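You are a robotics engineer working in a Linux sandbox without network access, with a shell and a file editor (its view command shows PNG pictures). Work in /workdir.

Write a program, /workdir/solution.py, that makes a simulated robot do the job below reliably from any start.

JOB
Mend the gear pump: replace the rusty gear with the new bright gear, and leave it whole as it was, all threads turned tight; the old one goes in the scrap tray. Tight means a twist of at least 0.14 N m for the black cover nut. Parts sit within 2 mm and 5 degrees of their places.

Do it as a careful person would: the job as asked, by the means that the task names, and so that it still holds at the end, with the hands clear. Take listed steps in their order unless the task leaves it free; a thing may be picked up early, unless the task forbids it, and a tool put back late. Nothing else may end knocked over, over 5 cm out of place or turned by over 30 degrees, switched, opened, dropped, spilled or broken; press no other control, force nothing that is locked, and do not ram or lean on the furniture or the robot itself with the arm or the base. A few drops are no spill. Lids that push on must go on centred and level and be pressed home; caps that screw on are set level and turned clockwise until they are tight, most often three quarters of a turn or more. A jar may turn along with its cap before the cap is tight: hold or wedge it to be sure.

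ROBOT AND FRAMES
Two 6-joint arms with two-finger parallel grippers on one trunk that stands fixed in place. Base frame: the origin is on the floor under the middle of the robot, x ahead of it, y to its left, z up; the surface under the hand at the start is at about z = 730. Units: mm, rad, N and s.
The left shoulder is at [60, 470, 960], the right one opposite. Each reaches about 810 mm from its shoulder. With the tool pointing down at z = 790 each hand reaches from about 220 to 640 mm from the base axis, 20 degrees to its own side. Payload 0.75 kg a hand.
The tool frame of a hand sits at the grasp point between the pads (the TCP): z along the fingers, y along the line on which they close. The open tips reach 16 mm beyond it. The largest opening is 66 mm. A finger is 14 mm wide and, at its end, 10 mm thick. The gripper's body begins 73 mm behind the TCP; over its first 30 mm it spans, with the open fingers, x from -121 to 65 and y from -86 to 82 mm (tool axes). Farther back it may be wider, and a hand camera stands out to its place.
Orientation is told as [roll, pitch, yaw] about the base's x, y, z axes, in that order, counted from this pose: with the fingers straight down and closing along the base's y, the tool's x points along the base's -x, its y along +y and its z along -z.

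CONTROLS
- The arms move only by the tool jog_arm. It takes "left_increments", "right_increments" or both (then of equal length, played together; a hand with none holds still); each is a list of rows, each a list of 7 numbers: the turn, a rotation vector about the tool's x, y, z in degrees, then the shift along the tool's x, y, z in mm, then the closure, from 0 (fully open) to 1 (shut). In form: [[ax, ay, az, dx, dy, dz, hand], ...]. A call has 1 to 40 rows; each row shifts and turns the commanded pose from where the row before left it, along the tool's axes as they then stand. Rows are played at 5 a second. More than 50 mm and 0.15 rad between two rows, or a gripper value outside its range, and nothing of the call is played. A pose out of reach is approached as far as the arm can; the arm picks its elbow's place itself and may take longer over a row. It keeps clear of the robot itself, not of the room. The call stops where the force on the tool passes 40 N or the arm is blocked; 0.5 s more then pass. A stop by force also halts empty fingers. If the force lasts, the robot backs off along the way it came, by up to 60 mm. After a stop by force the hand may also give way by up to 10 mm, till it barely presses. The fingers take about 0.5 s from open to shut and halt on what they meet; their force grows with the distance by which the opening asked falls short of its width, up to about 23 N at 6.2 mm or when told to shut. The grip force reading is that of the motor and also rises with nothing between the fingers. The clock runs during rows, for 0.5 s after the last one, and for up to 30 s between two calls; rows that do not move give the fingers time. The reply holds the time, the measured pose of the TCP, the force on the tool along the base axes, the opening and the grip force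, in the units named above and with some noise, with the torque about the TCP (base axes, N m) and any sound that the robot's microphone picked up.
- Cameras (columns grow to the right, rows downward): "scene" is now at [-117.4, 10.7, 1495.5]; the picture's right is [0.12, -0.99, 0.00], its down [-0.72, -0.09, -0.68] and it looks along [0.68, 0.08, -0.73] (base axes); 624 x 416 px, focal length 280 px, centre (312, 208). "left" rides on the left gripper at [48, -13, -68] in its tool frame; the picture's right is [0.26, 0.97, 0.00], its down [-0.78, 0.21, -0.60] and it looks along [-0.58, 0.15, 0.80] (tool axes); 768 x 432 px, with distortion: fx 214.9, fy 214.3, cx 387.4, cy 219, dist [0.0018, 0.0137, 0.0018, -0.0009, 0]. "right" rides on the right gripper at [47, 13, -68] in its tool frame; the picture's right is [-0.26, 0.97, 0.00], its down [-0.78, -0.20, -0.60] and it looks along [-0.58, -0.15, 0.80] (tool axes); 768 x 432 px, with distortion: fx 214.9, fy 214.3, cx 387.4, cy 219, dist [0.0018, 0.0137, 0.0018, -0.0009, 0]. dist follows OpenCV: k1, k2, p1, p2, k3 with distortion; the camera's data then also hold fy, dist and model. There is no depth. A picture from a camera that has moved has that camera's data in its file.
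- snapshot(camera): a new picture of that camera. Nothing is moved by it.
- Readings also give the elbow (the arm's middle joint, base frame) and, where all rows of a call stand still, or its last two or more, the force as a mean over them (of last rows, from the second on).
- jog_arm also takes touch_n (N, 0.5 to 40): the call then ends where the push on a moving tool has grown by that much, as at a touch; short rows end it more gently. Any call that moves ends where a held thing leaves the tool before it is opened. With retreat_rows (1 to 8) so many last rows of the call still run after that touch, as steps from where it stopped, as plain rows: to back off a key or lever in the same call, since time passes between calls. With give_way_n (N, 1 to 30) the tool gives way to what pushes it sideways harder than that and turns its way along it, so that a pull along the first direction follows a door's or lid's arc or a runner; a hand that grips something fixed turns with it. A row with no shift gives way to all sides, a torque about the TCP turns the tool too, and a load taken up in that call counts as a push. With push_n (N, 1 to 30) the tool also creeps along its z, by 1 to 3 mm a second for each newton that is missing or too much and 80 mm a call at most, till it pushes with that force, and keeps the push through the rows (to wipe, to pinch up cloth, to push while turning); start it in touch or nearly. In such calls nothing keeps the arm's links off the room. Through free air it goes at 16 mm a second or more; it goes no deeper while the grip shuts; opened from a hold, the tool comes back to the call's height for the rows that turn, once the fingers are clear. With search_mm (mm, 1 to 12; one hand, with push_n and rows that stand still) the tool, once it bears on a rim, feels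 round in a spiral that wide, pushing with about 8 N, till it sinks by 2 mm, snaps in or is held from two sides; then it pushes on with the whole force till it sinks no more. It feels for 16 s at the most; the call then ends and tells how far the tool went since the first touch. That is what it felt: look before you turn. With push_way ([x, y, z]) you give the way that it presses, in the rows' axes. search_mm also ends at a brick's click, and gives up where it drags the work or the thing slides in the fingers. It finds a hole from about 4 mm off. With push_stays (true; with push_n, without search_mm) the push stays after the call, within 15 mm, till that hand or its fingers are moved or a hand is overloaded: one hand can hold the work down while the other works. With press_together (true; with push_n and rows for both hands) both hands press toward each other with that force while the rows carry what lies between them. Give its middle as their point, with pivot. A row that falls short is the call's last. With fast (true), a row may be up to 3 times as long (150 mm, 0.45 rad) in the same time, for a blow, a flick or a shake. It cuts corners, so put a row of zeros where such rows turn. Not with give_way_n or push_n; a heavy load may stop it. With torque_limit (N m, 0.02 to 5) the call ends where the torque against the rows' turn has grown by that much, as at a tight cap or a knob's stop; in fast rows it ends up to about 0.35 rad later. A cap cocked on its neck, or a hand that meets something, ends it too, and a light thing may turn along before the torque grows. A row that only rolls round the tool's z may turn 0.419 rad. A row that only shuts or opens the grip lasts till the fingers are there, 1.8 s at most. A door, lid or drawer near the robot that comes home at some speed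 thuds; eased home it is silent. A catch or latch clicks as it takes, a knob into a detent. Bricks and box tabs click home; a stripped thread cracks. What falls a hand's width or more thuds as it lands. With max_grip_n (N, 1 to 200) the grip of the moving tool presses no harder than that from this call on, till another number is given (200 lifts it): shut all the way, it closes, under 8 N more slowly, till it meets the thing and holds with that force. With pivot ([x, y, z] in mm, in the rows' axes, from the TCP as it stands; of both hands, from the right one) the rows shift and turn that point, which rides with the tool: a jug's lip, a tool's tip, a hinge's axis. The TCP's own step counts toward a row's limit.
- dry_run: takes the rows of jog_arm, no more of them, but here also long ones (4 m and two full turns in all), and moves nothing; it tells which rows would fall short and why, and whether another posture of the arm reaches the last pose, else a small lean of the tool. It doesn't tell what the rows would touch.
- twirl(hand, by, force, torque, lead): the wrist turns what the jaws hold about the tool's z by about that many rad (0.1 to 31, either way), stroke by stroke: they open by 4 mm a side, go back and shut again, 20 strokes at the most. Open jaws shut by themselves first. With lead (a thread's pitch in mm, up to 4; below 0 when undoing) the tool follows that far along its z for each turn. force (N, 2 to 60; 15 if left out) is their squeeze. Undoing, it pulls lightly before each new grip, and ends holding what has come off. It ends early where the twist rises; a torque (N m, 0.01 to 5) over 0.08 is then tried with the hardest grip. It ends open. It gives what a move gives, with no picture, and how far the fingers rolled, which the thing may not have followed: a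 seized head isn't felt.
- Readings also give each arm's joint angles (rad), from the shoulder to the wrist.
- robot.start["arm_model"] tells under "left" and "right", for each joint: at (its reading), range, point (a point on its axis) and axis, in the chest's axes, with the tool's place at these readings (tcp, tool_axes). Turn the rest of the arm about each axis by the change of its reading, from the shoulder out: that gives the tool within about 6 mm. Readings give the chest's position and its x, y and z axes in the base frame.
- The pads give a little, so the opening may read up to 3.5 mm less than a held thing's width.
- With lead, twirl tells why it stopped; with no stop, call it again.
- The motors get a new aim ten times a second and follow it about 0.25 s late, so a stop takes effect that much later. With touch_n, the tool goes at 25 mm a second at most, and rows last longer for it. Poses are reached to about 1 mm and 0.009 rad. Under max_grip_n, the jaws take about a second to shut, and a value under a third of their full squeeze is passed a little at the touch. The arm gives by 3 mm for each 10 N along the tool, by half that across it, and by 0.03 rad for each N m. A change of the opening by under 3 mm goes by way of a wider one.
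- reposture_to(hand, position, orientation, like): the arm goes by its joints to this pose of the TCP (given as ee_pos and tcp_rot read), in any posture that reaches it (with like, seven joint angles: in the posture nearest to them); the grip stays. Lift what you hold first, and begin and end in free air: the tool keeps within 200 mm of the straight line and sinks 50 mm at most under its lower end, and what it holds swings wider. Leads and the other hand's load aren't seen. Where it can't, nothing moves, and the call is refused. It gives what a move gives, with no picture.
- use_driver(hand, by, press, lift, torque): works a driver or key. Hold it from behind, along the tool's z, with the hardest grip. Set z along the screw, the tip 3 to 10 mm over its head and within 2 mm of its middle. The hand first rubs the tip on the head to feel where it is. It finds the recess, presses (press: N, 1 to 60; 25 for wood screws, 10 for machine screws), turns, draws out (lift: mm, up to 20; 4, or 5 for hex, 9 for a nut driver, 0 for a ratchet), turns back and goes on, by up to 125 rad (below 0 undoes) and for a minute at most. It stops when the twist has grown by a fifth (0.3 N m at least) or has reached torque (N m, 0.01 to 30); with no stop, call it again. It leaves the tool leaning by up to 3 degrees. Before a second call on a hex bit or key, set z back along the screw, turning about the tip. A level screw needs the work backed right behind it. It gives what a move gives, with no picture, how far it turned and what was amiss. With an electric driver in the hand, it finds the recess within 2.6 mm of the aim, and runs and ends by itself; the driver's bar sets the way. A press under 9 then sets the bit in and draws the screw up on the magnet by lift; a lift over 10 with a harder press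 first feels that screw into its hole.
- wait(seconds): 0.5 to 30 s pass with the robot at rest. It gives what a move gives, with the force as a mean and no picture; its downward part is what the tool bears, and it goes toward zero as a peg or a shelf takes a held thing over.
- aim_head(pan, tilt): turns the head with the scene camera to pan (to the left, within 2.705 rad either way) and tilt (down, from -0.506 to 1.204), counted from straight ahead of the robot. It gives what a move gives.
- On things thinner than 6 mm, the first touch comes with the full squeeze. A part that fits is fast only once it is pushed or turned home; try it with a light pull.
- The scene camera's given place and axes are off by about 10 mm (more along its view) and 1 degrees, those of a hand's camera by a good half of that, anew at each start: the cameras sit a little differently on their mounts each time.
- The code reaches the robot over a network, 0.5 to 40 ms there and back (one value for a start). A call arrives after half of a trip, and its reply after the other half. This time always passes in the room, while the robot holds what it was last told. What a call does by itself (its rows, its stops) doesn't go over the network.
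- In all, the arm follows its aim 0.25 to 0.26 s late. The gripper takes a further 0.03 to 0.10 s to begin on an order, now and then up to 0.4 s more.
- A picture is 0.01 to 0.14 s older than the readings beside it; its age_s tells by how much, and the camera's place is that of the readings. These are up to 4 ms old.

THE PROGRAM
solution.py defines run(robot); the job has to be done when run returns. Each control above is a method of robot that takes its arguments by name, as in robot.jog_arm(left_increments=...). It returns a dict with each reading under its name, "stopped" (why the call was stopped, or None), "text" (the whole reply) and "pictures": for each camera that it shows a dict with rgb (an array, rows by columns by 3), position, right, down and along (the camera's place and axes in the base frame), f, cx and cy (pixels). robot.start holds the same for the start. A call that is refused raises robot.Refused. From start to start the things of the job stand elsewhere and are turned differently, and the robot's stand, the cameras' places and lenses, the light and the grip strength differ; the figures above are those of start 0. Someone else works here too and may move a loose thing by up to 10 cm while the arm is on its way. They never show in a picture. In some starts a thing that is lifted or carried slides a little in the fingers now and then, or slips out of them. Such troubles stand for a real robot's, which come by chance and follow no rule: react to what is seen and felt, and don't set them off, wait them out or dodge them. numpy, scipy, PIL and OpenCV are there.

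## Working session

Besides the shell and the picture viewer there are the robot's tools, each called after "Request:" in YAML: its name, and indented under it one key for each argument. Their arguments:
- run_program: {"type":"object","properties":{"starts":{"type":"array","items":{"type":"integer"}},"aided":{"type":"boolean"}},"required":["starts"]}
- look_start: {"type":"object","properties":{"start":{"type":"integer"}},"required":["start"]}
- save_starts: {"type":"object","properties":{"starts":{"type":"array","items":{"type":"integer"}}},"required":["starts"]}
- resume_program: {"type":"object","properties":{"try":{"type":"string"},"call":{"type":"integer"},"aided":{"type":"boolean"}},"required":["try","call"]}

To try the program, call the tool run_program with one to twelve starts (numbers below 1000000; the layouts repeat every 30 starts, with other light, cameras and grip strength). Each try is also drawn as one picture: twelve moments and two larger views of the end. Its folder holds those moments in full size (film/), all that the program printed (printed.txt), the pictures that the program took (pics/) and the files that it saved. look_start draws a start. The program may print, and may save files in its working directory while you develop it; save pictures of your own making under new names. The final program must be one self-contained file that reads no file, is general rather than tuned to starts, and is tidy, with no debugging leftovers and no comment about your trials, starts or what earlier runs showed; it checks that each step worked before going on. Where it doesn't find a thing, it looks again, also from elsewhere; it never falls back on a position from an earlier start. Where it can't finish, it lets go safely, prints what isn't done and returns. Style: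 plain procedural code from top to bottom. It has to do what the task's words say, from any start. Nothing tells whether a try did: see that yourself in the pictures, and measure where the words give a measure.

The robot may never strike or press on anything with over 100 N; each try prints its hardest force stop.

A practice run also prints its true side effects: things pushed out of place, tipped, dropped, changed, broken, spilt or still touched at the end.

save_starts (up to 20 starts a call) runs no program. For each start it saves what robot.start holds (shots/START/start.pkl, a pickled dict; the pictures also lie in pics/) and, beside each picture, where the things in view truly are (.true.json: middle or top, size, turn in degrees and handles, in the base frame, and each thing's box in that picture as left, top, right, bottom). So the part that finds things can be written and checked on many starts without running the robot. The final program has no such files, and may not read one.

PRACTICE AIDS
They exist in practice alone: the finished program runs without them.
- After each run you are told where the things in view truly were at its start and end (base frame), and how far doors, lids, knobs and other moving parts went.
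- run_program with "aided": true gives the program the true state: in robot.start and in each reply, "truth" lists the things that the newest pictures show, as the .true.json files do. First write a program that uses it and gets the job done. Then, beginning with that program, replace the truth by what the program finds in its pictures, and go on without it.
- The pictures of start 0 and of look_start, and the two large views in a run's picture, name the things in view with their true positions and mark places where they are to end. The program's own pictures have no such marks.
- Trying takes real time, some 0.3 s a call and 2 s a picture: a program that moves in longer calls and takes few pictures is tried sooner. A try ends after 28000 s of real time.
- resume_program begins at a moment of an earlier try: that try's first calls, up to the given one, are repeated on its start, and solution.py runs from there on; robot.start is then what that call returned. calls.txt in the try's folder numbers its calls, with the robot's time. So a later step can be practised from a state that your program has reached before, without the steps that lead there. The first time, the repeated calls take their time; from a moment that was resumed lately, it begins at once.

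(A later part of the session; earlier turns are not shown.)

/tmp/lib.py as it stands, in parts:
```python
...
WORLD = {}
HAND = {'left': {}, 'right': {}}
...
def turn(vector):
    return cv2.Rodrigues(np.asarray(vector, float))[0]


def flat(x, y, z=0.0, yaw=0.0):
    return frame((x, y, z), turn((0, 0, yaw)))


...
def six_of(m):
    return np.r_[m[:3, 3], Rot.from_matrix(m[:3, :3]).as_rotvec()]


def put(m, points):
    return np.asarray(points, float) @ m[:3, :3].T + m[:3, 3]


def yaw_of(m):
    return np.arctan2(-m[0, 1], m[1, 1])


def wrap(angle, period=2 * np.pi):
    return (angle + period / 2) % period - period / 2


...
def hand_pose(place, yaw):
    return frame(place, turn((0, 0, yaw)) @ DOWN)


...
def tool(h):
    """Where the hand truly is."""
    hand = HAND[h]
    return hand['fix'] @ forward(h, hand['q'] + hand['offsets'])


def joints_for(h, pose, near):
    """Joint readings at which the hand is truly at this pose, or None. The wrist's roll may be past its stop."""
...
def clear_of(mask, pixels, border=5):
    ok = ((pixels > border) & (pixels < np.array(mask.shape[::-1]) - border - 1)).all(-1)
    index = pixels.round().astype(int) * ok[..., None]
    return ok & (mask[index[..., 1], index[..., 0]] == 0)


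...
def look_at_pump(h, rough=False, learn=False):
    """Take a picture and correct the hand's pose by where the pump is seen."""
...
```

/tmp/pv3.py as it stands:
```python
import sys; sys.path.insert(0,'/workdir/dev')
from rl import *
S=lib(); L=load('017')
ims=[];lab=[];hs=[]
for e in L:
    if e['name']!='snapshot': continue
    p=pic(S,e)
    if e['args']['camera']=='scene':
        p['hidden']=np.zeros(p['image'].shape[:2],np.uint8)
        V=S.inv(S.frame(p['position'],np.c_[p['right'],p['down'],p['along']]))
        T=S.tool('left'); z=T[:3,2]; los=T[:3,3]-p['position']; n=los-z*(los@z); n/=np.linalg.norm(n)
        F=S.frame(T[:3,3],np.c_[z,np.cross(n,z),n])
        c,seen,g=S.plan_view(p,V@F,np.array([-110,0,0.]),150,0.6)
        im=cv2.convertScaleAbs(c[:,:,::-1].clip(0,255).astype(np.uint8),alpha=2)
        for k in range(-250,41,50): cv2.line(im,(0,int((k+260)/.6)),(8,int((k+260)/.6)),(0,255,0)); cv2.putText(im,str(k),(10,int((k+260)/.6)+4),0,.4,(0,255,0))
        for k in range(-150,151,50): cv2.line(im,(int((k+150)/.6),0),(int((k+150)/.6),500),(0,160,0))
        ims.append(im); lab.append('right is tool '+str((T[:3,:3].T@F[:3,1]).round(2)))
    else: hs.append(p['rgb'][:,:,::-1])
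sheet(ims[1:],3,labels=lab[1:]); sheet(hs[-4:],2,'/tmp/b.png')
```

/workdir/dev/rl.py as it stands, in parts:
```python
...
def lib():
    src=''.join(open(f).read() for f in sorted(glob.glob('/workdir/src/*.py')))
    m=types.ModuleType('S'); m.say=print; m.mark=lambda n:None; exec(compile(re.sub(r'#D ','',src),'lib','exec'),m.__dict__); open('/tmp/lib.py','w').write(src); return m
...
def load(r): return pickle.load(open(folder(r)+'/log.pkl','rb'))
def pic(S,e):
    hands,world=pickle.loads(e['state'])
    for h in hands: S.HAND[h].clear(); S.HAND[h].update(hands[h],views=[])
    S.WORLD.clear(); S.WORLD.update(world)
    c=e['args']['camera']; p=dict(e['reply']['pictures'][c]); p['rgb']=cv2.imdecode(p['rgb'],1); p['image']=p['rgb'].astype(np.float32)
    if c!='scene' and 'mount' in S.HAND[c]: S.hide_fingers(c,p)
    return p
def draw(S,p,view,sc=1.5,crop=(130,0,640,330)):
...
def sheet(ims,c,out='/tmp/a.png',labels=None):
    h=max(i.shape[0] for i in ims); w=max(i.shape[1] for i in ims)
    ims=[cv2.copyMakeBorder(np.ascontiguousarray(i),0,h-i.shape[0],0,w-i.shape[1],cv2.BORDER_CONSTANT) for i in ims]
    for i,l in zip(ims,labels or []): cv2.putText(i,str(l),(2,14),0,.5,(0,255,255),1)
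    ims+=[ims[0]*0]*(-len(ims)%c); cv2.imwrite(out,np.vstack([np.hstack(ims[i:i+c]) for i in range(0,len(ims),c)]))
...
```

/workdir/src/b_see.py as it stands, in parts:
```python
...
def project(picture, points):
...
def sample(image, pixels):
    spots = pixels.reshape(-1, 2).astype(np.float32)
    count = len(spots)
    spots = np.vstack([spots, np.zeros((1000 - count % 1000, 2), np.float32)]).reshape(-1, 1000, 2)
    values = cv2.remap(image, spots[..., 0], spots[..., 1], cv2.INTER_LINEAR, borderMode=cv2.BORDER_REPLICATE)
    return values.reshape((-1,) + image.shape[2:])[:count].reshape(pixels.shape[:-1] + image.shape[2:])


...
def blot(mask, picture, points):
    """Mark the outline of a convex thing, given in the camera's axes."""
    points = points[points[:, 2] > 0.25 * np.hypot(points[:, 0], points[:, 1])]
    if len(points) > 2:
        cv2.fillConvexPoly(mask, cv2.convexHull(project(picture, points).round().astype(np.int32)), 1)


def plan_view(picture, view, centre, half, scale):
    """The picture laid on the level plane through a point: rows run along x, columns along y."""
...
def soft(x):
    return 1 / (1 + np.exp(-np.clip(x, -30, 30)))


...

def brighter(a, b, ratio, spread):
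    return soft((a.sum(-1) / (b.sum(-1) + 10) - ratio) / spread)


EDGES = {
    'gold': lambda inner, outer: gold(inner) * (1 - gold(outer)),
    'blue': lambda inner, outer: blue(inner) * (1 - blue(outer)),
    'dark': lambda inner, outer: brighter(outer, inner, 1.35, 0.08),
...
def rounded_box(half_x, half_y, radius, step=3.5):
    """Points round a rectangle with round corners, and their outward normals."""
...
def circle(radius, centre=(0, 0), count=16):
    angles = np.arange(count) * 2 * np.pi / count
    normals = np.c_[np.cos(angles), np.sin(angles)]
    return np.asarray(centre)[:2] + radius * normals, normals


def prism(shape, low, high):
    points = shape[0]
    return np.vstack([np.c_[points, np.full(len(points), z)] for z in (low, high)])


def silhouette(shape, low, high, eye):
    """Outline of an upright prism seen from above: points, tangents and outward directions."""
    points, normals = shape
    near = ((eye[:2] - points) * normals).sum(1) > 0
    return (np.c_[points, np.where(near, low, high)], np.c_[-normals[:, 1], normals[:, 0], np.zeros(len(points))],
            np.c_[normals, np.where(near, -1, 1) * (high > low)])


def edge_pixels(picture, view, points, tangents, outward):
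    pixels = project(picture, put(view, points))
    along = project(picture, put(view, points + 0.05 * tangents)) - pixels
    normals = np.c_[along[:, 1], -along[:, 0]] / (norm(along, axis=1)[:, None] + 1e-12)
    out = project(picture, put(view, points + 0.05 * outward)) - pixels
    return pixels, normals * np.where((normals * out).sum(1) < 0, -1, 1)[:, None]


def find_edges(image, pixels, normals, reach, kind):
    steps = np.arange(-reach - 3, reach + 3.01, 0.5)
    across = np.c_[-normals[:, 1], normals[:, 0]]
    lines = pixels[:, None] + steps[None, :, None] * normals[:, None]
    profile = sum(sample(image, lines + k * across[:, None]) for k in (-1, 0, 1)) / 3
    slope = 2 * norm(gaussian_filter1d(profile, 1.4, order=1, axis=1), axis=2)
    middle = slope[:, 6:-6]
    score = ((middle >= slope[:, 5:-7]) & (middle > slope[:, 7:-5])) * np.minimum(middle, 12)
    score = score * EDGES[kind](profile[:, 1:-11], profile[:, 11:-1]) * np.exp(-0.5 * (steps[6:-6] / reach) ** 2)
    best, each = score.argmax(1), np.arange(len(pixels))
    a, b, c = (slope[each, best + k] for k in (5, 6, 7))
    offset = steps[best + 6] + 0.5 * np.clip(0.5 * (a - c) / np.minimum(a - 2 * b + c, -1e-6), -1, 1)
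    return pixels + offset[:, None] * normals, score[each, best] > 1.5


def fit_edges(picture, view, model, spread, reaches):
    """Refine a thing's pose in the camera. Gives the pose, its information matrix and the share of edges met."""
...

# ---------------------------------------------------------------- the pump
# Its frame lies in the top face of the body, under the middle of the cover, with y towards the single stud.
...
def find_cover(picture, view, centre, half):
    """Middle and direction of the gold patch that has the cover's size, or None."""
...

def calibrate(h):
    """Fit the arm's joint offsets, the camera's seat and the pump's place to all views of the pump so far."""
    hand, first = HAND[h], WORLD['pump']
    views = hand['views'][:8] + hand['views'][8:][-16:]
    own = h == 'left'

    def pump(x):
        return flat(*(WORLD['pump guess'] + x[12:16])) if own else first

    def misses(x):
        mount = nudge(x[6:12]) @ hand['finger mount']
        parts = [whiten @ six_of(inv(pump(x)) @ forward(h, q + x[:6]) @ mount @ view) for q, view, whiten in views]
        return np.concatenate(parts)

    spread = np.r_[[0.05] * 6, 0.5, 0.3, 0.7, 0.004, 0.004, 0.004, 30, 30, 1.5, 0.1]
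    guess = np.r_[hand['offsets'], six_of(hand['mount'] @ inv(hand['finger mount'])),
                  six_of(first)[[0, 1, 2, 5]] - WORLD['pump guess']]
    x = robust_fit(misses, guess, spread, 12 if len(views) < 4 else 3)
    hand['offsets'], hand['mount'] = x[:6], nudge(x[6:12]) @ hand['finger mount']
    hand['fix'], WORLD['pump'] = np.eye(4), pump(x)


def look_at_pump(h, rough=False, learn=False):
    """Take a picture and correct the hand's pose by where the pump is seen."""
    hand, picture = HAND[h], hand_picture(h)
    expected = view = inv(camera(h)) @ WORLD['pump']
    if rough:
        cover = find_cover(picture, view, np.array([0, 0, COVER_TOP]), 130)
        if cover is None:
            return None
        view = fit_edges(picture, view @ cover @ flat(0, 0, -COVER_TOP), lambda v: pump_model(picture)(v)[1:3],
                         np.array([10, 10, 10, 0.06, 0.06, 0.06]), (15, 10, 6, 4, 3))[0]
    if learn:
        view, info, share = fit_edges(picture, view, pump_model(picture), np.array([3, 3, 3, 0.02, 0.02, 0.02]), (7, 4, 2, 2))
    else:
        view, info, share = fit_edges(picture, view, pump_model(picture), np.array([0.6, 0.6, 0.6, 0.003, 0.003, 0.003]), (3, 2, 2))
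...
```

View /tmp/a.png

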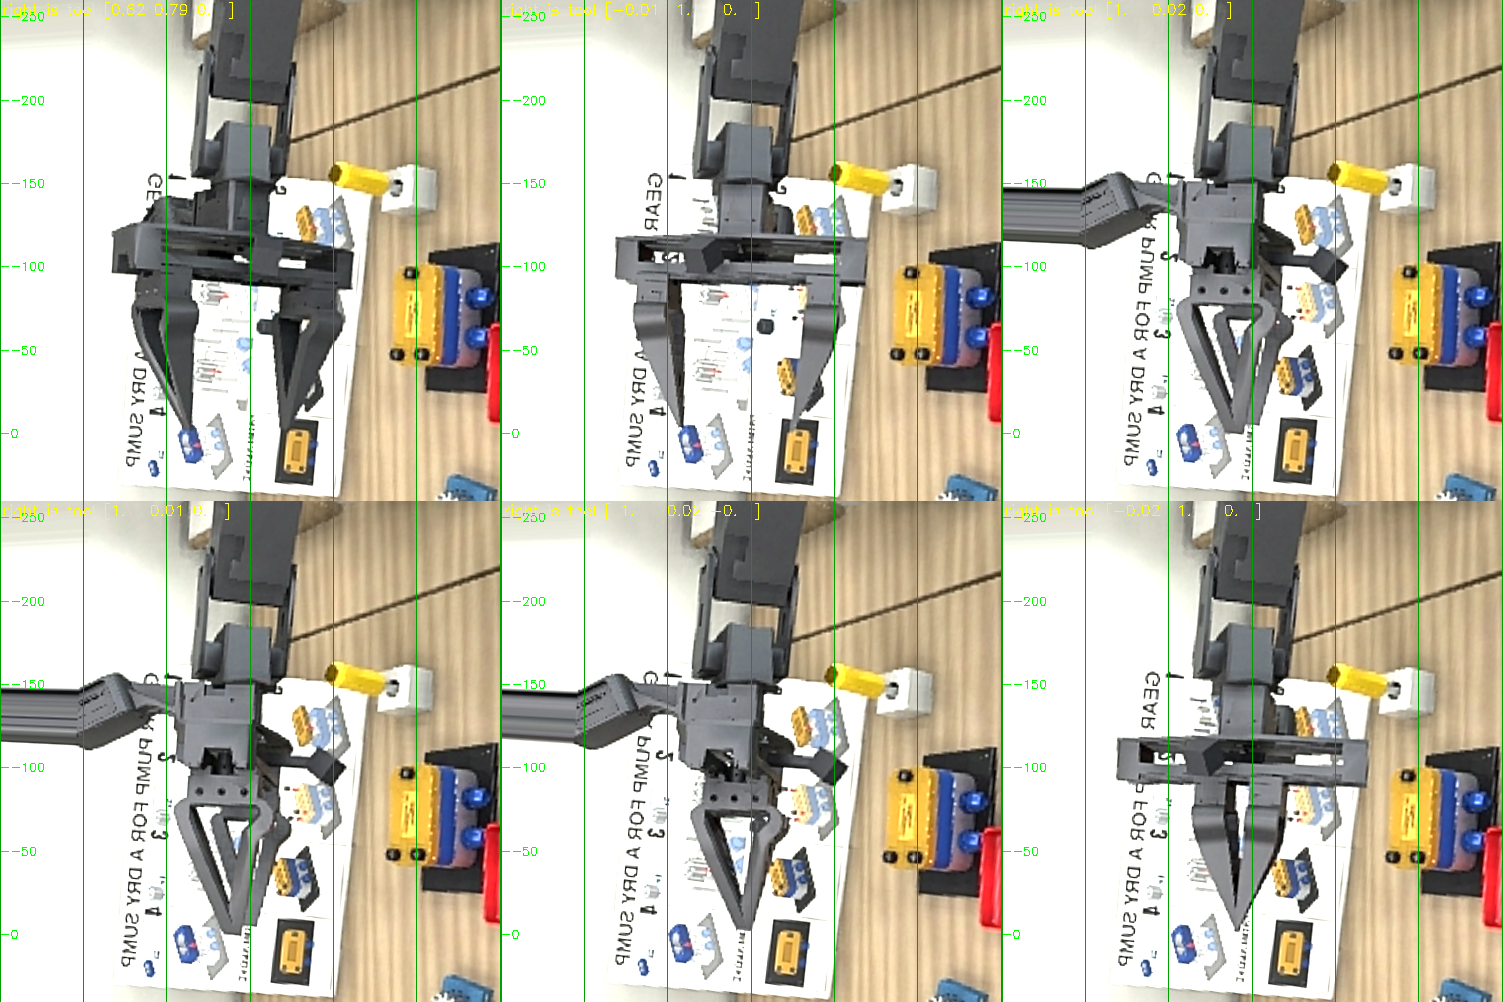

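View /tmp/b.png

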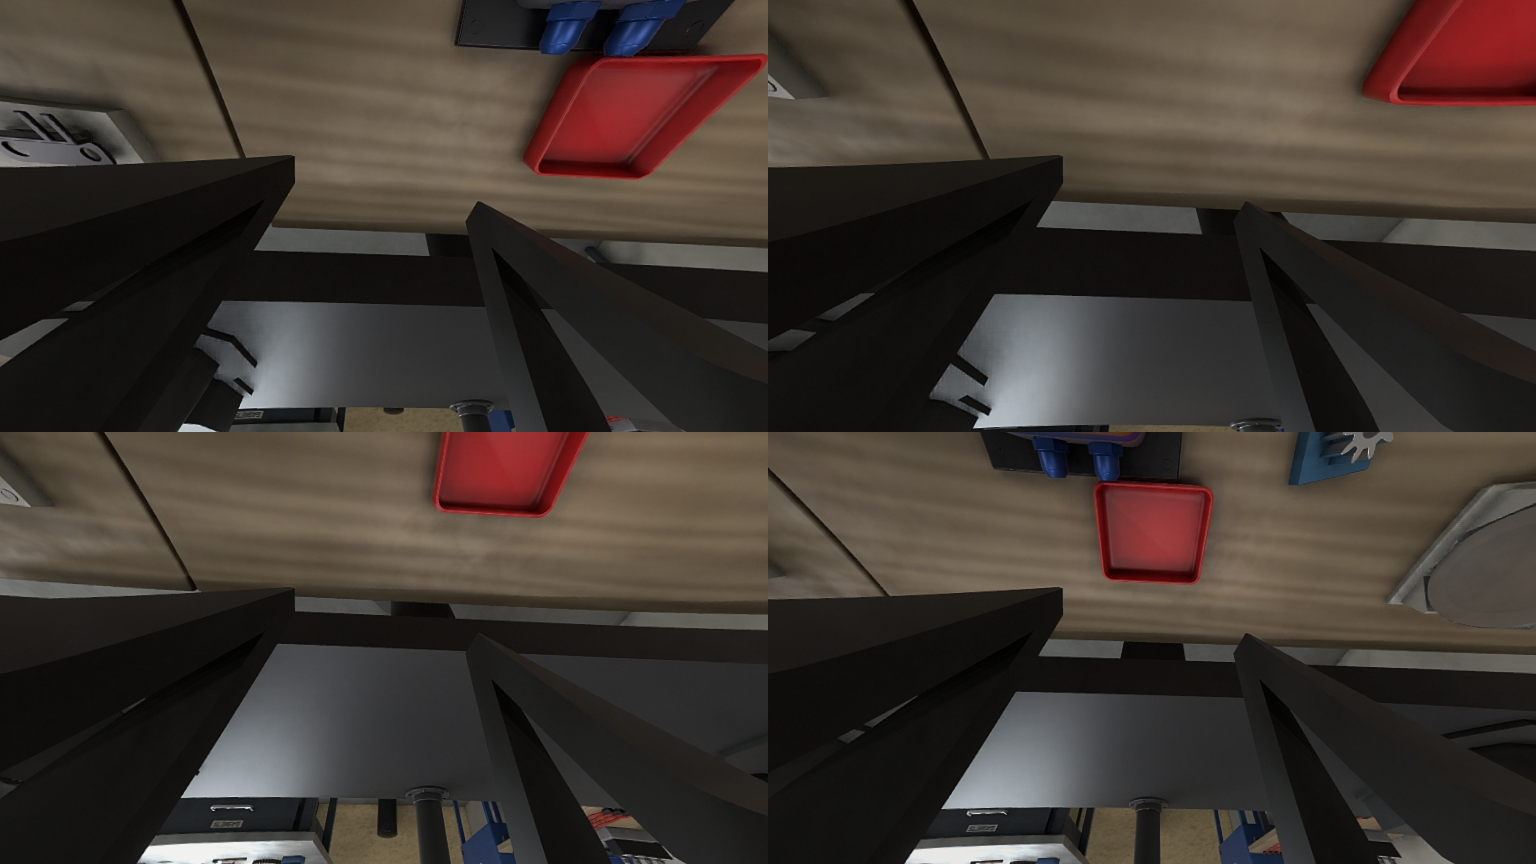

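```bash
cd /workdir && sed -i 's/np.array(\[-110,0,0.\]),150,0.6/np.array([-110,0,0.]),300,1.2/; s/int((k+260)\/.6)/int((k+410)\/1.2)/g; s/range(-150,151,50)/range(-300,301,50)/; s/int((k+150)\/.6)/int((k+300)\/1.2)/g' /tmp/pv3.py && python /tmp/pv3.py; ls runs/017_start1/pics/*scene.png
```

```text
runs/017_start1/pics/000_scene.png
runs/017_start1/pics/003_scene.png
runs/017_start1/pics/005_scene.png
runs/017_start1/pics/007_scene.png
runs/017_start1/pics/009_scene.png
runs/017_start1/pics/011_scene.png
runs/017_start1/pics/013_scene.png
runs/017_start1/pics/015_scene.png
```

View /tmp/a.png

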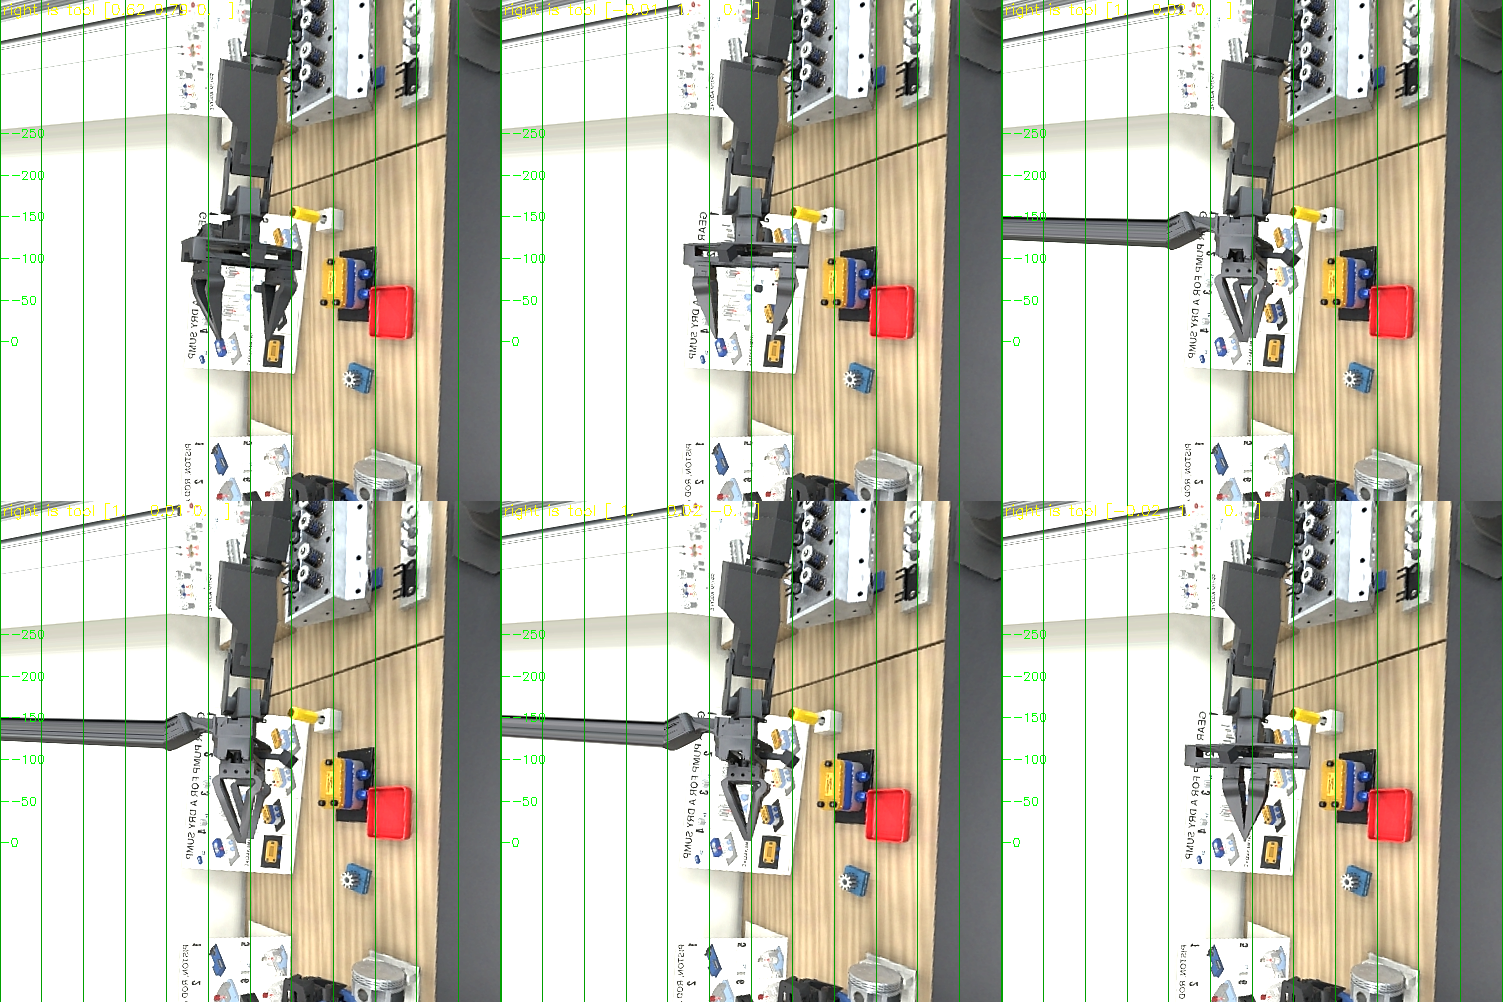

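```bash
cd /workdir && cp -r src /tmp/src_v1 && python - <<'EOF'
import re
s=open('src/b_see.py').read()
a=s.index('# ---------------------------------------------------------------- the pump')
head=s[:a]
head=head.replace('''def brighter(a, b''','''def red(c):
    return soft((c[..., 0] / (c[..., 1:].max(-1) + 8) - 2.1) / 0.1)


def teal(c):
    return soft((np.minimum(c[..., 1], c[..., 2]) / (c[..., 0] + 4) - 1.45) / 0.05) * (c[..., 2] < 1.5 * c[..., 1])


def brighter(a, b''').replace('''EDGES = {
''','''EDGES = {
    'any': lambda inner, outer: 1.0,
''')
head=head.replace('''def edge_pixels(''','''def face(shape, z):
    return silhouette(shape, z, z, np.zeros(3))


def moved(shape, by):
    return shape[0] + by, shape[1]


def joined(*shapes):
    return tuple(np.vstack(part) for part in zip(*shapes))


def repeated(points, normals, count):
    """A shape made of one piece, turned round its middle so many times."""
    turns = [turn((0, 0, k * 2 * np.pi / count))[:2, :2].T for k in range(count)]
    normals = np.array(normals) / norm(normals, axis=1)[:, None]
    return joined(*[(np.array(points) @ r, normals @ r) for r in turns])


def edge_pixels(''')
head=head.replace('''def find_edges(''','''def match(picture, view, centre, half, scale, shape, yaws):
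    """How well a flat shape's outline fits the picture's edges at each place of a level plane, and at which turn."""
    size = int(norm(shape[0], axis=1).max() / scale) + 2
    colours, seen, grid = plan_view(picture, view, centre, half + size * scale, scale)
    rows, columns = np.gradient(cv2.GaussianBlur(np.log(colours + 20), (0, 0), 1.1), axis=(0, 1))
    field = ((rows + 1j * columns) ** 2).sum(2)
    field = (field * seen / (abs(field) + 0.002)).astype(np.complex64)
    scores = []
    for yaw in yaws:
        spin = np.exp(1j * yaw)
        spots = shape[0] @ (1, 1j) * spin / scale
        kernel = np.zeros((2 * size + 1, 2 * size + 1), np.complex64)
        np.add.at(kernel, (spots.real.round().astype(int) + size, spots.imag.round().astype(int) + size),
                  (shape[1] @ (1, 1j) * spin) ** 2 / len(spots))
        scores.append(sum(cv2.filter2D(part(field).copy(), -1, part(kernel).copy()) for part in (np.real, np.imag)))
    scores, inside = np.array(scores), (slice(size, -size), slice(size, -size))
    return scores.max(0)[inside], np.array(yaws)[scores.argmax(0)][inside], grid[inside]


def patches(mask, grid):
    """Middle, direction, length, breadth and area of each patch of a plan view's mask."""
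    for contour in cv2.findContours(mask.astype(np.uint8), cv2.RETR_EXTERNAL, cv2.CHAIN_APPROX_NONE)[0]:
        points = grid[contour[:, 0, 1], contour[:, 0, 0], :2].astype(np.float32)
        middle, size, angle = cv2.minAreaRect(points)
        yaw = wrap(np.radians(angle) + (size[0] > size[1]) * np.pi / 2, np.pi)
        yield middle, yaw, max(size), min(size), cv2.contourArea(points)


def opened(mask, size):
    return cv2.morphologyEx(mask.astype(np.uint8), cv2.MORPH_OPEN, np.ones((size, size), np.uint8))


def find_patch(picture, view, centre, half, colour, length, breadth, slack):
    """Middle and direction of the patch of that colour and size, or None. Its long side lies along y."""
    colours, seen, grid = plan_view(picture, view, centre, half, 2.0)
    found = [(abs(long - length) + abs(short - breadth), *middle, yaw)
             for middle, yaw, long, short, area in patches(opened((colour(colours) > 0.5) & seen, 3), grid)
             if area > 0.4 * length * breadth]
    if not found or min(found)[0] > slack:
        return None
    _, x, y, yaw = min(found)
    return flat(x, y, centre[2], yaw)


def find_edges(''')
tail='''# ---------------------------------------------------------------- the pump and its parts
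# The pump's frame lies in the top face of its body, under the middle of the cover, with y towards the single stud.
# A part's frame lies in the middle of its foot.

TABLE = -47.3
HOUSING_TOP = 28.1
COVER_TOP = 43.7
SHAFT_TOP = 35.5
STUD_TOP = 54.0
STUDS = np.array([(0.0, 45.5), (-17.5, -43.5), (17.5, -43.5)])
SHAFTS = np.array([(0.0, -16.0), (0.0, 16.0)])
TOOTH = np.pi / 5

OUTLINE = rounded_box(28.85, 55.5, 13)
PLATE = moved(rounded_box(49.8, 84.9, 0, 4.5), (-0.15, -0.4))
LABEL = moved(rounded_box(10.05, 25.15, 0), (0.1, 1.45))
HOLES = joined(*[circle(4.5, stud, 12) for stud in STUDS])
POCKET = joined(*[[part[abs(circle(20.1, shaft, 32)[0][:, 1]) * (circle(1, count=32)[1][:, 1] * shaft[1] > -11) > 3]
                   for part in circle(20.1, shaft, 32)] for shaft in SHAFTS])
HEXAGON = repeated([(y, 6.5) for y in (-2.6, -1.3, 0, 1.3, 2.6)], [(0, 1)] * 5, 6)
TEETH = repeated([(side * x, y) for side in (-1, 1) for x, y in ((2.25, 13.5), (2.1, 15), (1.75, 16.5), (1.2, 18))] + [(0, 19.1)],
                 [(side, y) for side in (-1, 1) for y in (0.05, 0.17, 0.3, 0.42)] + [(0, 1)], 10)

KINDS = {
    'nut': dict(height=11.0, half=(7.5, 7.5), turns=6, width=12.5, opening=24, grip=(0, 0, 18.0)),
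    'gear': dict(height=28.0, half=(19, 19), turns=10, width=37.0, opening=54, grip=(0, 0, 22.0)),
    'housing': dict(height=28.1, half=(29, 55.5), turns=1, width=57.5, opening=66, grip=(0, -3, 22.0)),
    'cover': dict(height=15.6, half=(29, 55.5), turns=1, width=57.5, opening=66, grip=(0, -3, 18.0)),
}


def kind_of(name):
    return name.split()[-1]


def part_model(kind, picture):
    height, mask = KINDS[kind]['height'], picture['hidden']

    def model(view):
        eye = inv(view)[:3, 3]
        if kind == 'nut':
            return [('dark', silhouette(HEXAGON, 0, height, eye), mask)]
        if kind == 'gear':
            return [('any', face(TEETH, height), mask)]
        if kind == 'housing':
            inner = joined(HOLES, POCKET)
            return [('blue', silhouette(OUTLINE, 0, height, eye), mask), ('blue', face((inner[0], -inner[1]), height), mask)]
        return [('gold', silhouette(OUTLINE, 0, height, eye), mask), ('label', face(LABEL, height), mask),
                ('dark', face(HOLES, height), mask)]
    return model


def gear_guesses(picture, view, centre, half):
    scale = 0.5 if half < 30 else 0.75
    score, yaws, grid = match(picture, view, centre + (0, 0, 28), half, scale, TEETH, np.arange(12) * TOOTH / 12)
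    peaks = (score == cv2.dilate(score, np.ones((41, 41), np.uint8))) & (score > 0.25)
    return [flat(*grid[i, j, :2], centre[2], yaws[i, j]) for i, j in np.argwhere(peaks)[np.argsort(-score[peaks])[:4]]]


def nut_guesses(picture, view, centre, half):
    colours, seen, grid = plan_view(picture, view, centre + (0, 0, 5.5), half + 20, 0.75)
    grey = colours.max(2)
    dark = (grey < 0.5 * np.percentile(grey[seen], 70)) & seen if seen.any() else seen
    return [flat(*middle, centre[2], yaw) for middle, _, long, short, area in patches(opened(dark, 3), grid)
            if 11 < short and long < 30 and area > 100 for yaw in np.radians([0, 15, 30, 45])]


def slab_guesses(kind, picture, view, centre, half):
    top = centre + (0, 0, KINDS[kind]['height'] - 3)
    patch = find_patch(picture, view, top, half + 65, gold if kind == 'cover' else blue, 112, 60, 45)
    return [] if patch is None else [flat(*patch[:2, 3], centre[2], yaw_of(patch) + flip) for flip in (0, np.pi)]


def is_rusty(picture, view):
    hub = np.median(sample(picture['image'], project(picture, put(view, face(circle(9.5), 28)[0]))), axis=0)
    return hub[0] > 1.25 * hub[1]


def see_part(name, picture, view, centre, half):
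    """Poses at which such a part stands upright on the level plane through a point, the best match first."""
    kind, found = kind_of(name), []
    if kind == 'gear':
        guesses = gear_guesses(picture, view, centre, half)
    elif kind == 'nut':
        guesses = nut_guesses(picture, view, centre, half)
    else:
        guesses = slab_guesses(kind, picture, view, centre, half)
    reaches = {'gear': (2, 2), 'nut': (4, 2, 2)}.get(kind, (10, 6, 4, 2, 2))
    for guess in guesses:
        spread = np.array([4, 4, 0.5 if kind == 'nut' else 1.5, 0.004, 0.004, 0.3 if kind == 'nut' else 0.08])
        seen, _, share = fit_edges(picture, view @ guess, part_model(kind, picture), spread, reaches)
        if share > 0.6 and (kind != 'gear' or is_rusty(picture, seen) == (name == 'old gear')):
            pose = inv(view) @ seen
            found.append((share, flat(*pose[:3, 3], yaw_of(pose))))
    return sorted(found, key=lambda item: -item[0])


def pump_model(picture, load=None):
    on = WORLD['on pump']

    def model(view):
        eye, parts = inv(view)[:3, 3], []
        posts = picture['hidden'].copy() if load is None else picture['hidden'] | load
        for stud in STUDS:
            blot(posts, picture, put(view, prism(circle(8.5 if 'cover' in on else 5, stud), HOUSING_TOP * ('housing' in on) + 15.6 * ('cover' in on), STUD_TOP + 2)))
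        block = posts.copy()
        blot(block, picture, put(view, prism(rounded_box(30.5, 57, 13), TABLE + 8, COVER_TOP if on else 0)))
        parts.append(('plate', silhouette(PLATE, TABLE, TABLE + 8, eye), block))
        if 'housing' in on:
            lines = silhouette(OUTLINE, 0, HOUSING_TOP, eye)
            parts.append(('blue', [part[(lines[0][:, 2] == 0) | ('cover' not in on)] for part in lines], posts))
        if 'cover' in on:
            parts.append(('gold', silhouette(OUTLINE, HOUSING_TOP, COVER_TOP, eye), posts))
            parts.append(('label', face(LABEL, COVER_TOP), posts))
        return parts
    return model


def camera(h):
    return tool(h) @ HAND[h]['mount']


'''
rest=s[s.index('def calibrate(h)'):].replace("find_cover(picture, view, np.array([0, 0, COVER_TOP]), 130)","find_patch(picture, view, np.array([0, 0, COVER_TOP]), 130, gold, 113, 63, 50)")
open('src/b_see.py','w').write(head+tail+rest)
EOF
cat > /tmp/t1.py <<'EOF'
import sys,time; sys.path.insert(0,'/workdir/dev')
from rl import *
S=lib(); L=load('016')+load('015')
ims=[];lab=[]
def test(L,n,name,centre,half,crop=(130,0,640,330)):
    p=pic(S,[e for e in L if e['n']==n][0]); view=S.inv(S.camera('left')); t=time.time()
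    f=S.see_part(name,p,view,np.array(centre,float),half)
    print(n,name,[(round(s,2),np.r_[P[:3,3],np.degrees(S.yaw_of(P))]) for s,P in f],round(time.time()-t,2))
    if f:
        v,_,_=S.fit_edges(p,view@f[0][1],S.part_model(S.kind_of(name),p),np.array([1,1,1,.004,.004,.05]),(2,))
        u=S.project(p,v[:3,3][None])[0].astype(int); r=70 if S.kind_of(name) in('gear','nut') else 140
        l,t=np.clip(u-r,0,[768-2*r,432-2*r]); ims.append(draw(S,p,v,200/r,(l,t,l+2*r,t+2*r))); lab.append('%d %s'%(n,name))
A=load('016'); B=load('015')
for n in (236,242,302,306,308,310):
    test(A,n,'old gear',(425,70,777.3),40); test(A,n,'new gear',(425,70,777.3),40)
for n in (242,304,306): test(A,n,'new gear',(500,-110,750),100)
for n in (296,298): test(A,n,'housing',(300,200,730),100)
for n in (232,234,298): test(A,n,'cover',(300,300,730),100)
for n in (298,306): test(A,n,'nut',(300,160,730),100)
for n in (75,77,133,135,188,190):
    if [e for e in B if e['n']==n][0]['name']=='snapshot': test(B,n,'nut',(300,160,730),100)
sheet(ims[:20],5,labels=lab); sheet(ims[20:],5,'/tmp/b.png',labels=lab[20:])
EOF
python /tmp/t1.py
```

```text
236 old gear [(np.float64(0.91), array([428.51,  55.77, 776.55,  18.71]))] 0.17
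236 new gear [(np.float64(0.96), array([428.07,  87.77, 775.57,   0.96]))] 0.16
242 old gear [(np.float64(0.9), array([429.07,  57.55, 774.64,  18.83]))] 0.17
242 new gear [(np.float64(1.0), array([427.88,  89.75, 776.09,   0.83]))] 0.17
302 old gear [(np.float64(0.93), array([429.03,  57.71, 774.34,  19.07]))] 0.15
302 new gear [(np.float64(0.83), array([428.31,  90.25, 775.38,   1.03]))] 0.15
306 old gear [(np.float64(0.94), array([429.97,  57.26, 776.49,  18.86]))] 0.16
306 new gear [(np.float64(0.94), array([428.59,  89.16, 778.18,   0.59]))] 0.17
308 old gear [(np.float64(0.93), array([429.22,  58.72, 774.7 ,  19.08]))] 0.13
308 new gear [(np.float64(0.87), array([428.88,  89.88, 776.44,   0.57]))] 0.13
310 old gear [(np.float64(0.92), array([428.4 ,  57.5 , 775.08,  18.92]))] 0.17
310 new gear [(np.float64(0.9), array([427.79,  90.06, 776.46,   0.71]))] 0.17
242 new gear [(np.float64(1.0), array([ 490.23, -124.04,  747.  ,   27.54]))] 0.46
304 new gear [(np.float64(1.0), array([ 490.  , -123.79,  748.83,   27.51]))] 0.47
306 new gear [(np.float64(0.99), array([ 492.02, -125.29,  748.84,   27.49]))] 0.46
296 housing [(np.float64(0.84), array([307.24, 226.33, 730.06,  91.31])), (np.float64(0.69), array([307.23, 226.33, 730.07, -88.68]))] 0.14
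298 housing [(np.float64(0.84), array([306.89, 226.3 , 730.19,  91.29])), (np.float64(0.68), array([306.88, 226.29, 730.21, -88.7 ]))] 0.14
232 cover [(np.float64(0.9), array([306.31, 315.29, 729.35,  90.67])), (np.float64(0.66), array([306.32, 315.38, 729.63, -89.31]))] 0.16
234 cover [(np.float64(1.0), array([306.03, 315.26, 728.71,  90.55])), (np.float64(0.73), array([306.03, 315.31, 728.74, -89.43]))] 0.15
298 cover [(np.float64(0.99), array([305.46, 316.12, 729.21,  90.74])), (np.float64(0.73), array([305.47, 316.12, 729.31, -89.27]))] 0.15
298 nut [(np.float64(1.0), array([340.58, 162.45, 729.79,   0.61])), (np.float64(1.0), array([340.58, 162.45, 729.8 ,   1.33])), (np.float64(1.0), array([340.45, 162.45, 730.05,  14.12])), (np.float64(1.0), array([340.58, 162.45, 729.8 ,  60.02])), (np.float64(1.0), array([302.51, 161.42, 729.97,   1.09])), (np.float64(1.0), array([302.5 , 161.41, 729.99,   2.02])), (np.float64(1.0), array([302.5 , 161.43, 729.99,  59.65])), (np.float64(0.97), array([302.48, 161.52, 730.07,  38.2 ])), (np.float64(0.87), array([262.98, 158.75, 730.02,   0.89])), (np.float64(0.87), array([262.97, 158.74, 730.02,   1.9 ])), (np.float64(0.87), array([262.98, 158.76, 730.04,  59.6 ])), (np.float64(0.63), array([263.5 , 158.88, 730.08,  34.17]))] 0.34
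306 nut [(np.float64(1.0), array([340.33, 162.56, 729.6 ,   1.47])), (np.float64(1.0), array([340.33, 162.56, 729.6 ,   1.73])), (np.float64(1.0), array([340.33, 162.56, 729.59,  61.3 ])), (np.float64(0.9), array([340.4 , 162.24, 730.1 ,   8.82]))] 0.24
```

View /tmp/a.png

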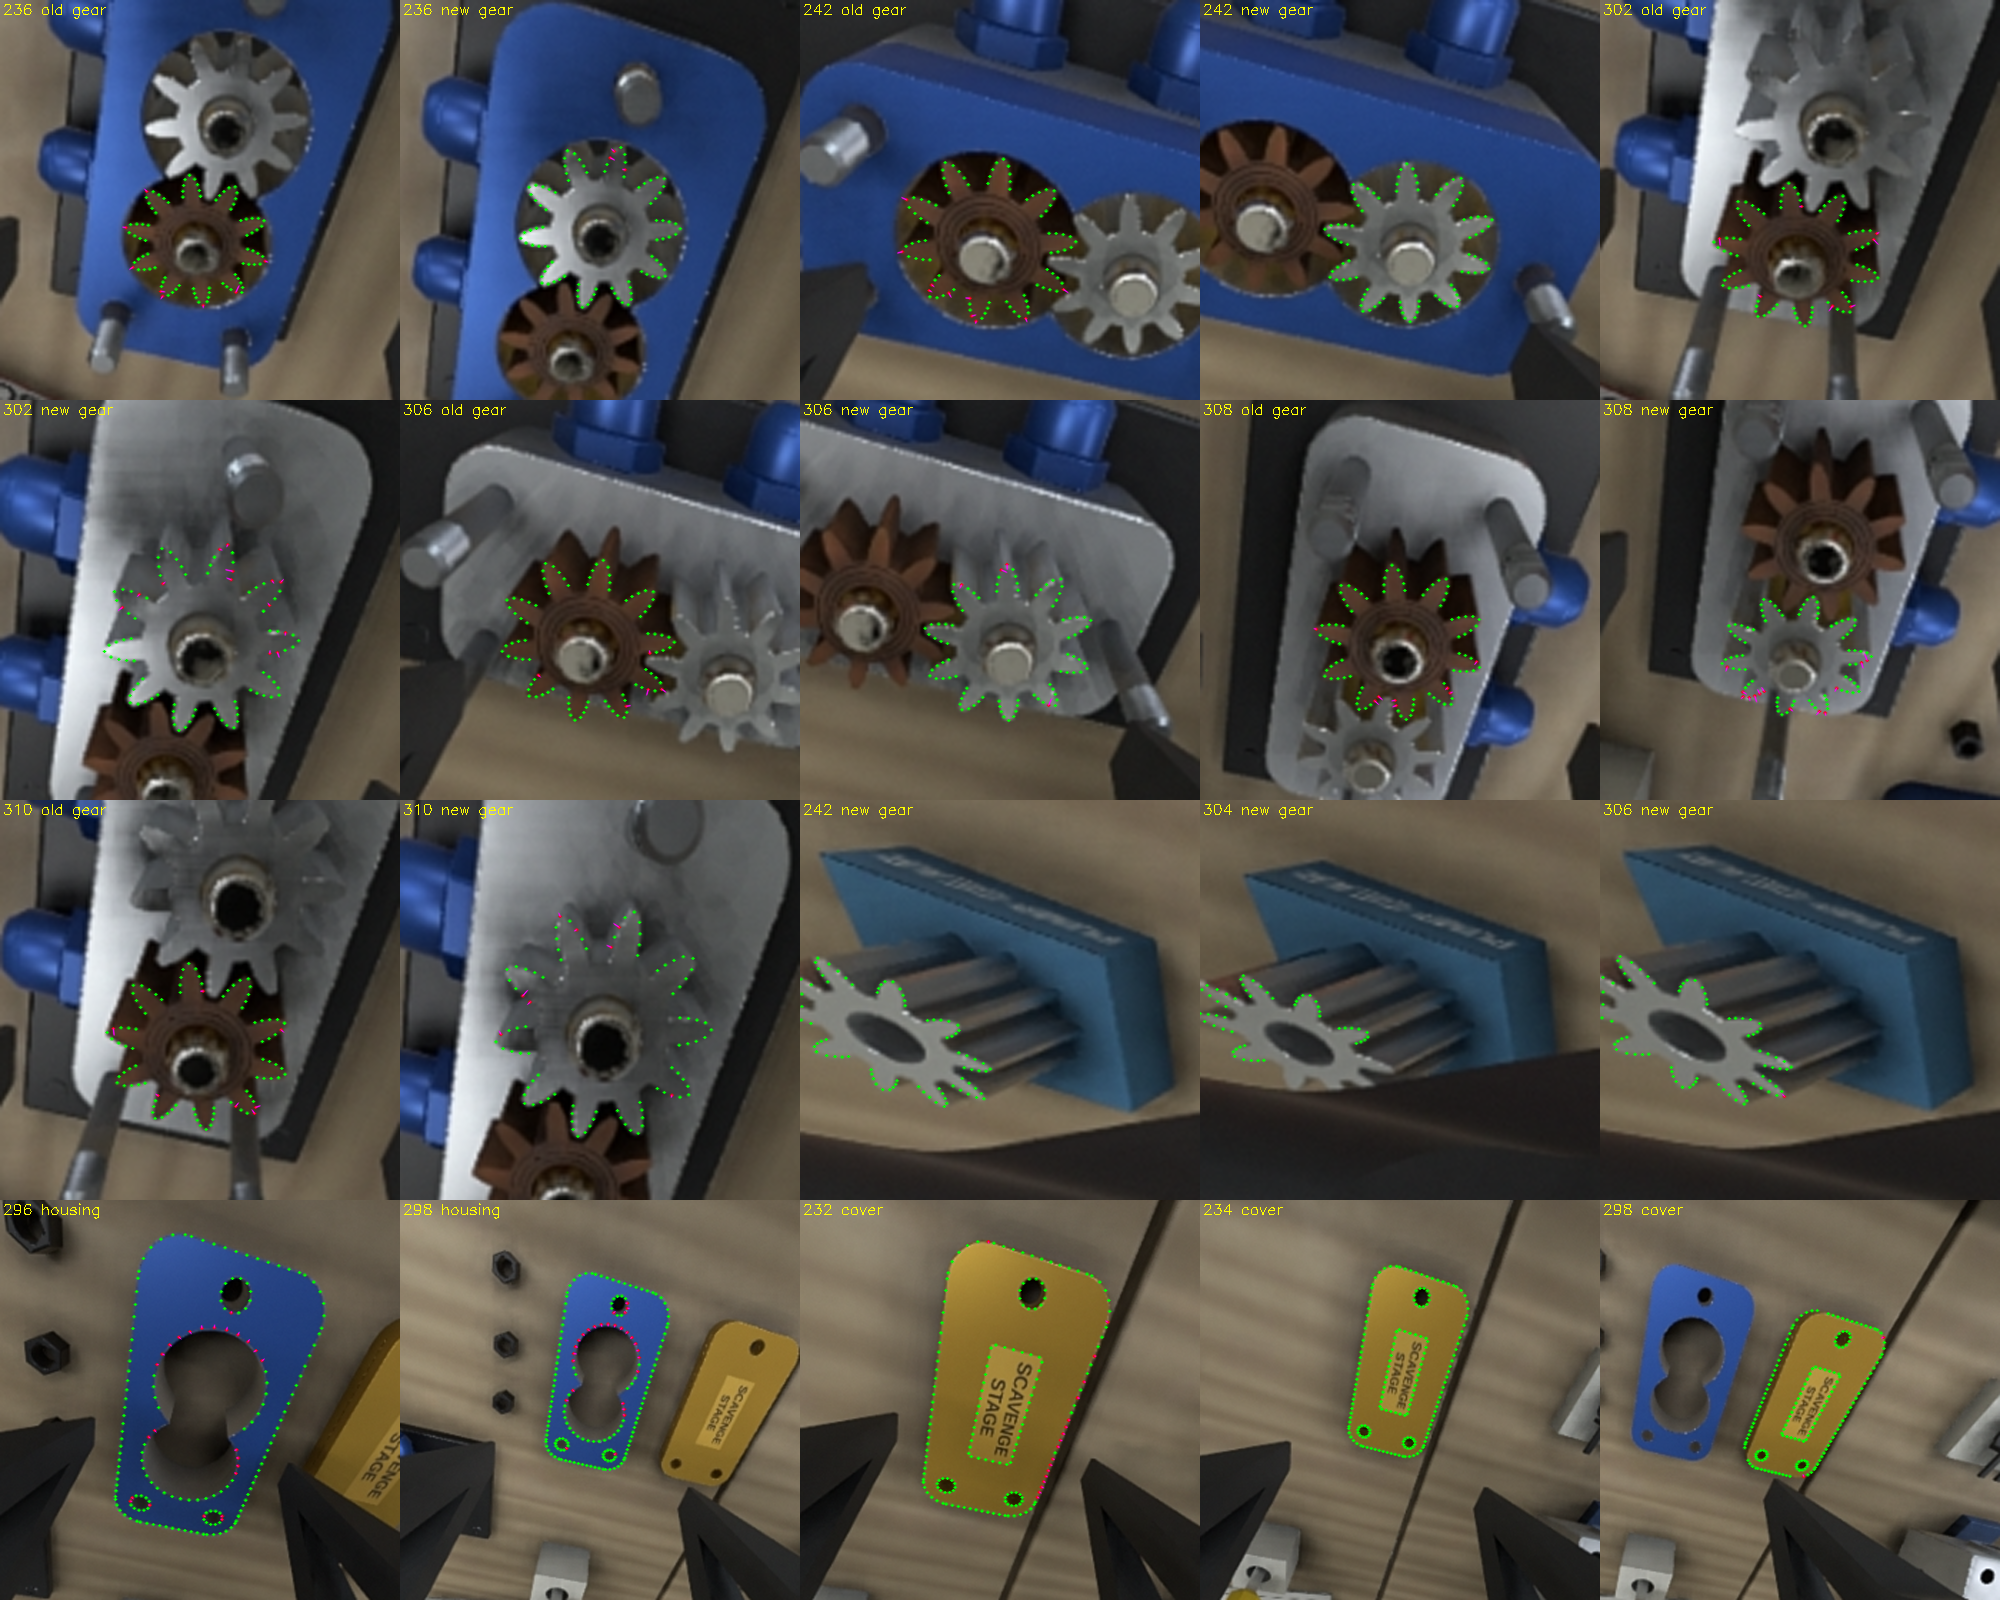

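```bash
cd /workdir && cat > /tmp/t2.py <<'EOF'
import sys,time; sys.path.insert(0,'/workdir/dev')
from rl import *
S=lib(); A=load('016')
res={}
for n in (236,238,240,242,244,246):
    p=pic(S,[e for e in A if e['n']==n][0]); S.hand_picture=lambda h:p; S.look_at_pump('left'); view=S.inv(S.camera('left'))@S.WORLD['pump']
    hv,_,sh=S.fit_edges(p,view,lambda v:S.part_model('housing',p)(v)[:1],np.array([1,1,1,.004,.004,.02]),(3,2,2))
    def resid(view,lines,kind):
        px,nm=S.edge_pixels(p,view,*lines); E,ok=S.find_edges(p['image'],px,nm,2,kind)
        step=((S.project(p,S.put(view,lines[0]+0.1*lines[2]))-px)*nm).sum(1)/0.1
        return np.where(ok&S.clear_of(p['hidden'],px),((E-px)*nm).sum(1)/step,np.nan)
    r=resid(hv,S.face((S.POCKET[0],-S.POCKET[1]),28.1),'blue'); print(n,'housing',S.six_of(S.inv(view)@hv)[:3],'pocket inward',np.nanmedian(r).round(2),np.nanmedian(r[:len(r)//2]).round(2))
    for name in ('old gear','new gear'):
        f=S.see_part(name,p,view,np.array([0,0,0.]),30)[0][1]; f[2,3]=0
        gv,_,_=S.fit_edges(p,view@f,S.part_model('gear',p),np.array([2,2,.01,.0001,.0001,.05]),(2,2))
        r=resid(gv,S.face(S.TEETH,28),'any').reshape(10,9); res.setdefault(name,[]).append(r); print('  ',name,S.six_of(S.inv(view)@gv)[[0,1,5]]*[1,1,57.3])
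for k,v in res.items(): print(k,np.nanmedian(np.vstack(v),0))
H=S.HAND['left']; print(H['at'],H['range'],H['points'],H['axes'],H['rest'],sep='\n')
for z in (750,800,840,900,950):
  for r in range(560,640,2):
    q=S.joints_for('left',S.hand_pose((60+r*.7071,470-r*.7071,z),0),H['q'])
    if q is None: print(z,r-2,last); break
    last=q
EOF
python /tmp/t2.py
```

```text
236 housing [-0.04  0.34  0.72] pocket inward 0.37 0.32
   old gear [ -0.16 -16.62  17.88]
   new gear [-0.19 15.4   0.11]
238 housing [-0.01  0.13  0.27] pocket inward 0.41 0.36
   old gear [ -0.09 -16.42  17.83]
   new gear [-0.07 15.63  0.09]
240 housing [-0.14 -0.07  0.3 ] pocket inward 0.33 0.19
   old gear [ -0.03 -16.51  17.92]
   new gear [-0.14 15.58 -0.09]
242 housing [-0.05 -0.06  0.17] pocket inward 0.33 0.16
   old gear [  0.   -16.5   17.87]
   new gear [-0.11 15.5  -0.08]
244 housing [ 0.05 -0.05  0.24] pocket inward 0.08 -0.07
   old gear [ -0.1 -16.7  18. ]
   new gear [-0.16 15.24 -0.08]
246 housing [0.01 0.13 0.23] pocket inward 0.32 0.24
   old gear [ -0.05 -16.51  17.93]
   new gear [-0.05 15.5   0.09]
old gear [-0.14 -0.1  -0.04 -0.07 -0.15 -0.13 -0.06 -0.08  0.52]
new gear [-0.12 -0.08 -0.02 -0.04 -0.15 -0.1  -0.02 -0.01 -0.22]
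[ 0.68  0.04  1.39 -0.    1.72  0.68]
[[-3.05  3.05]
 [-1.82  1.22]
 [ 0.03  3.11]
 [-3.05  3.05]
 [-1.83  2.2 ]
 [-3.05  3.05]]
[[  60.3  469.9  911.9]
 [  60.3  469.9  959.9]
 [ 115.9  424.5 1257.2]
 [ 269.2  299.4 1285.7]
 [ 345.9  236.8 1300. ]
 [ 345.1  237.6 1195.2]]
[[ 0.    0.   -1.  ]
 [ 0.63  0.77  0.  ]
 [ 0.63  0.77  0.  ]
 [-0.77  0.63 -0.14]
 [ 0.63  0.77  0.  ]
 [ 0.01 -0.01  1.  ]]
[[  -1.      0.     -0.01  344.5 ]
 [  -0.      1.      0.01  238.3 ]
 [   0.01    0.01   -1.   1100.2 ]
 [   0.      0.      0.      1.  ]]
750 594 [ 0.81  1.19  0.61 -0.03  1.34  0.8 ]
800 600 [ 0.81  1.18  0.46 -0.03  1.49  0.8 ]
840 600 [ 0.81  1.18  0.32 -0.03  1.63  0.8 ]
900 588 [ 0.81  1.06  0.36 -0.03  1.71  0.8 ]
950 574 [ 0.81  0.98  0.35 -0.03  1.8   0.8 ]
```

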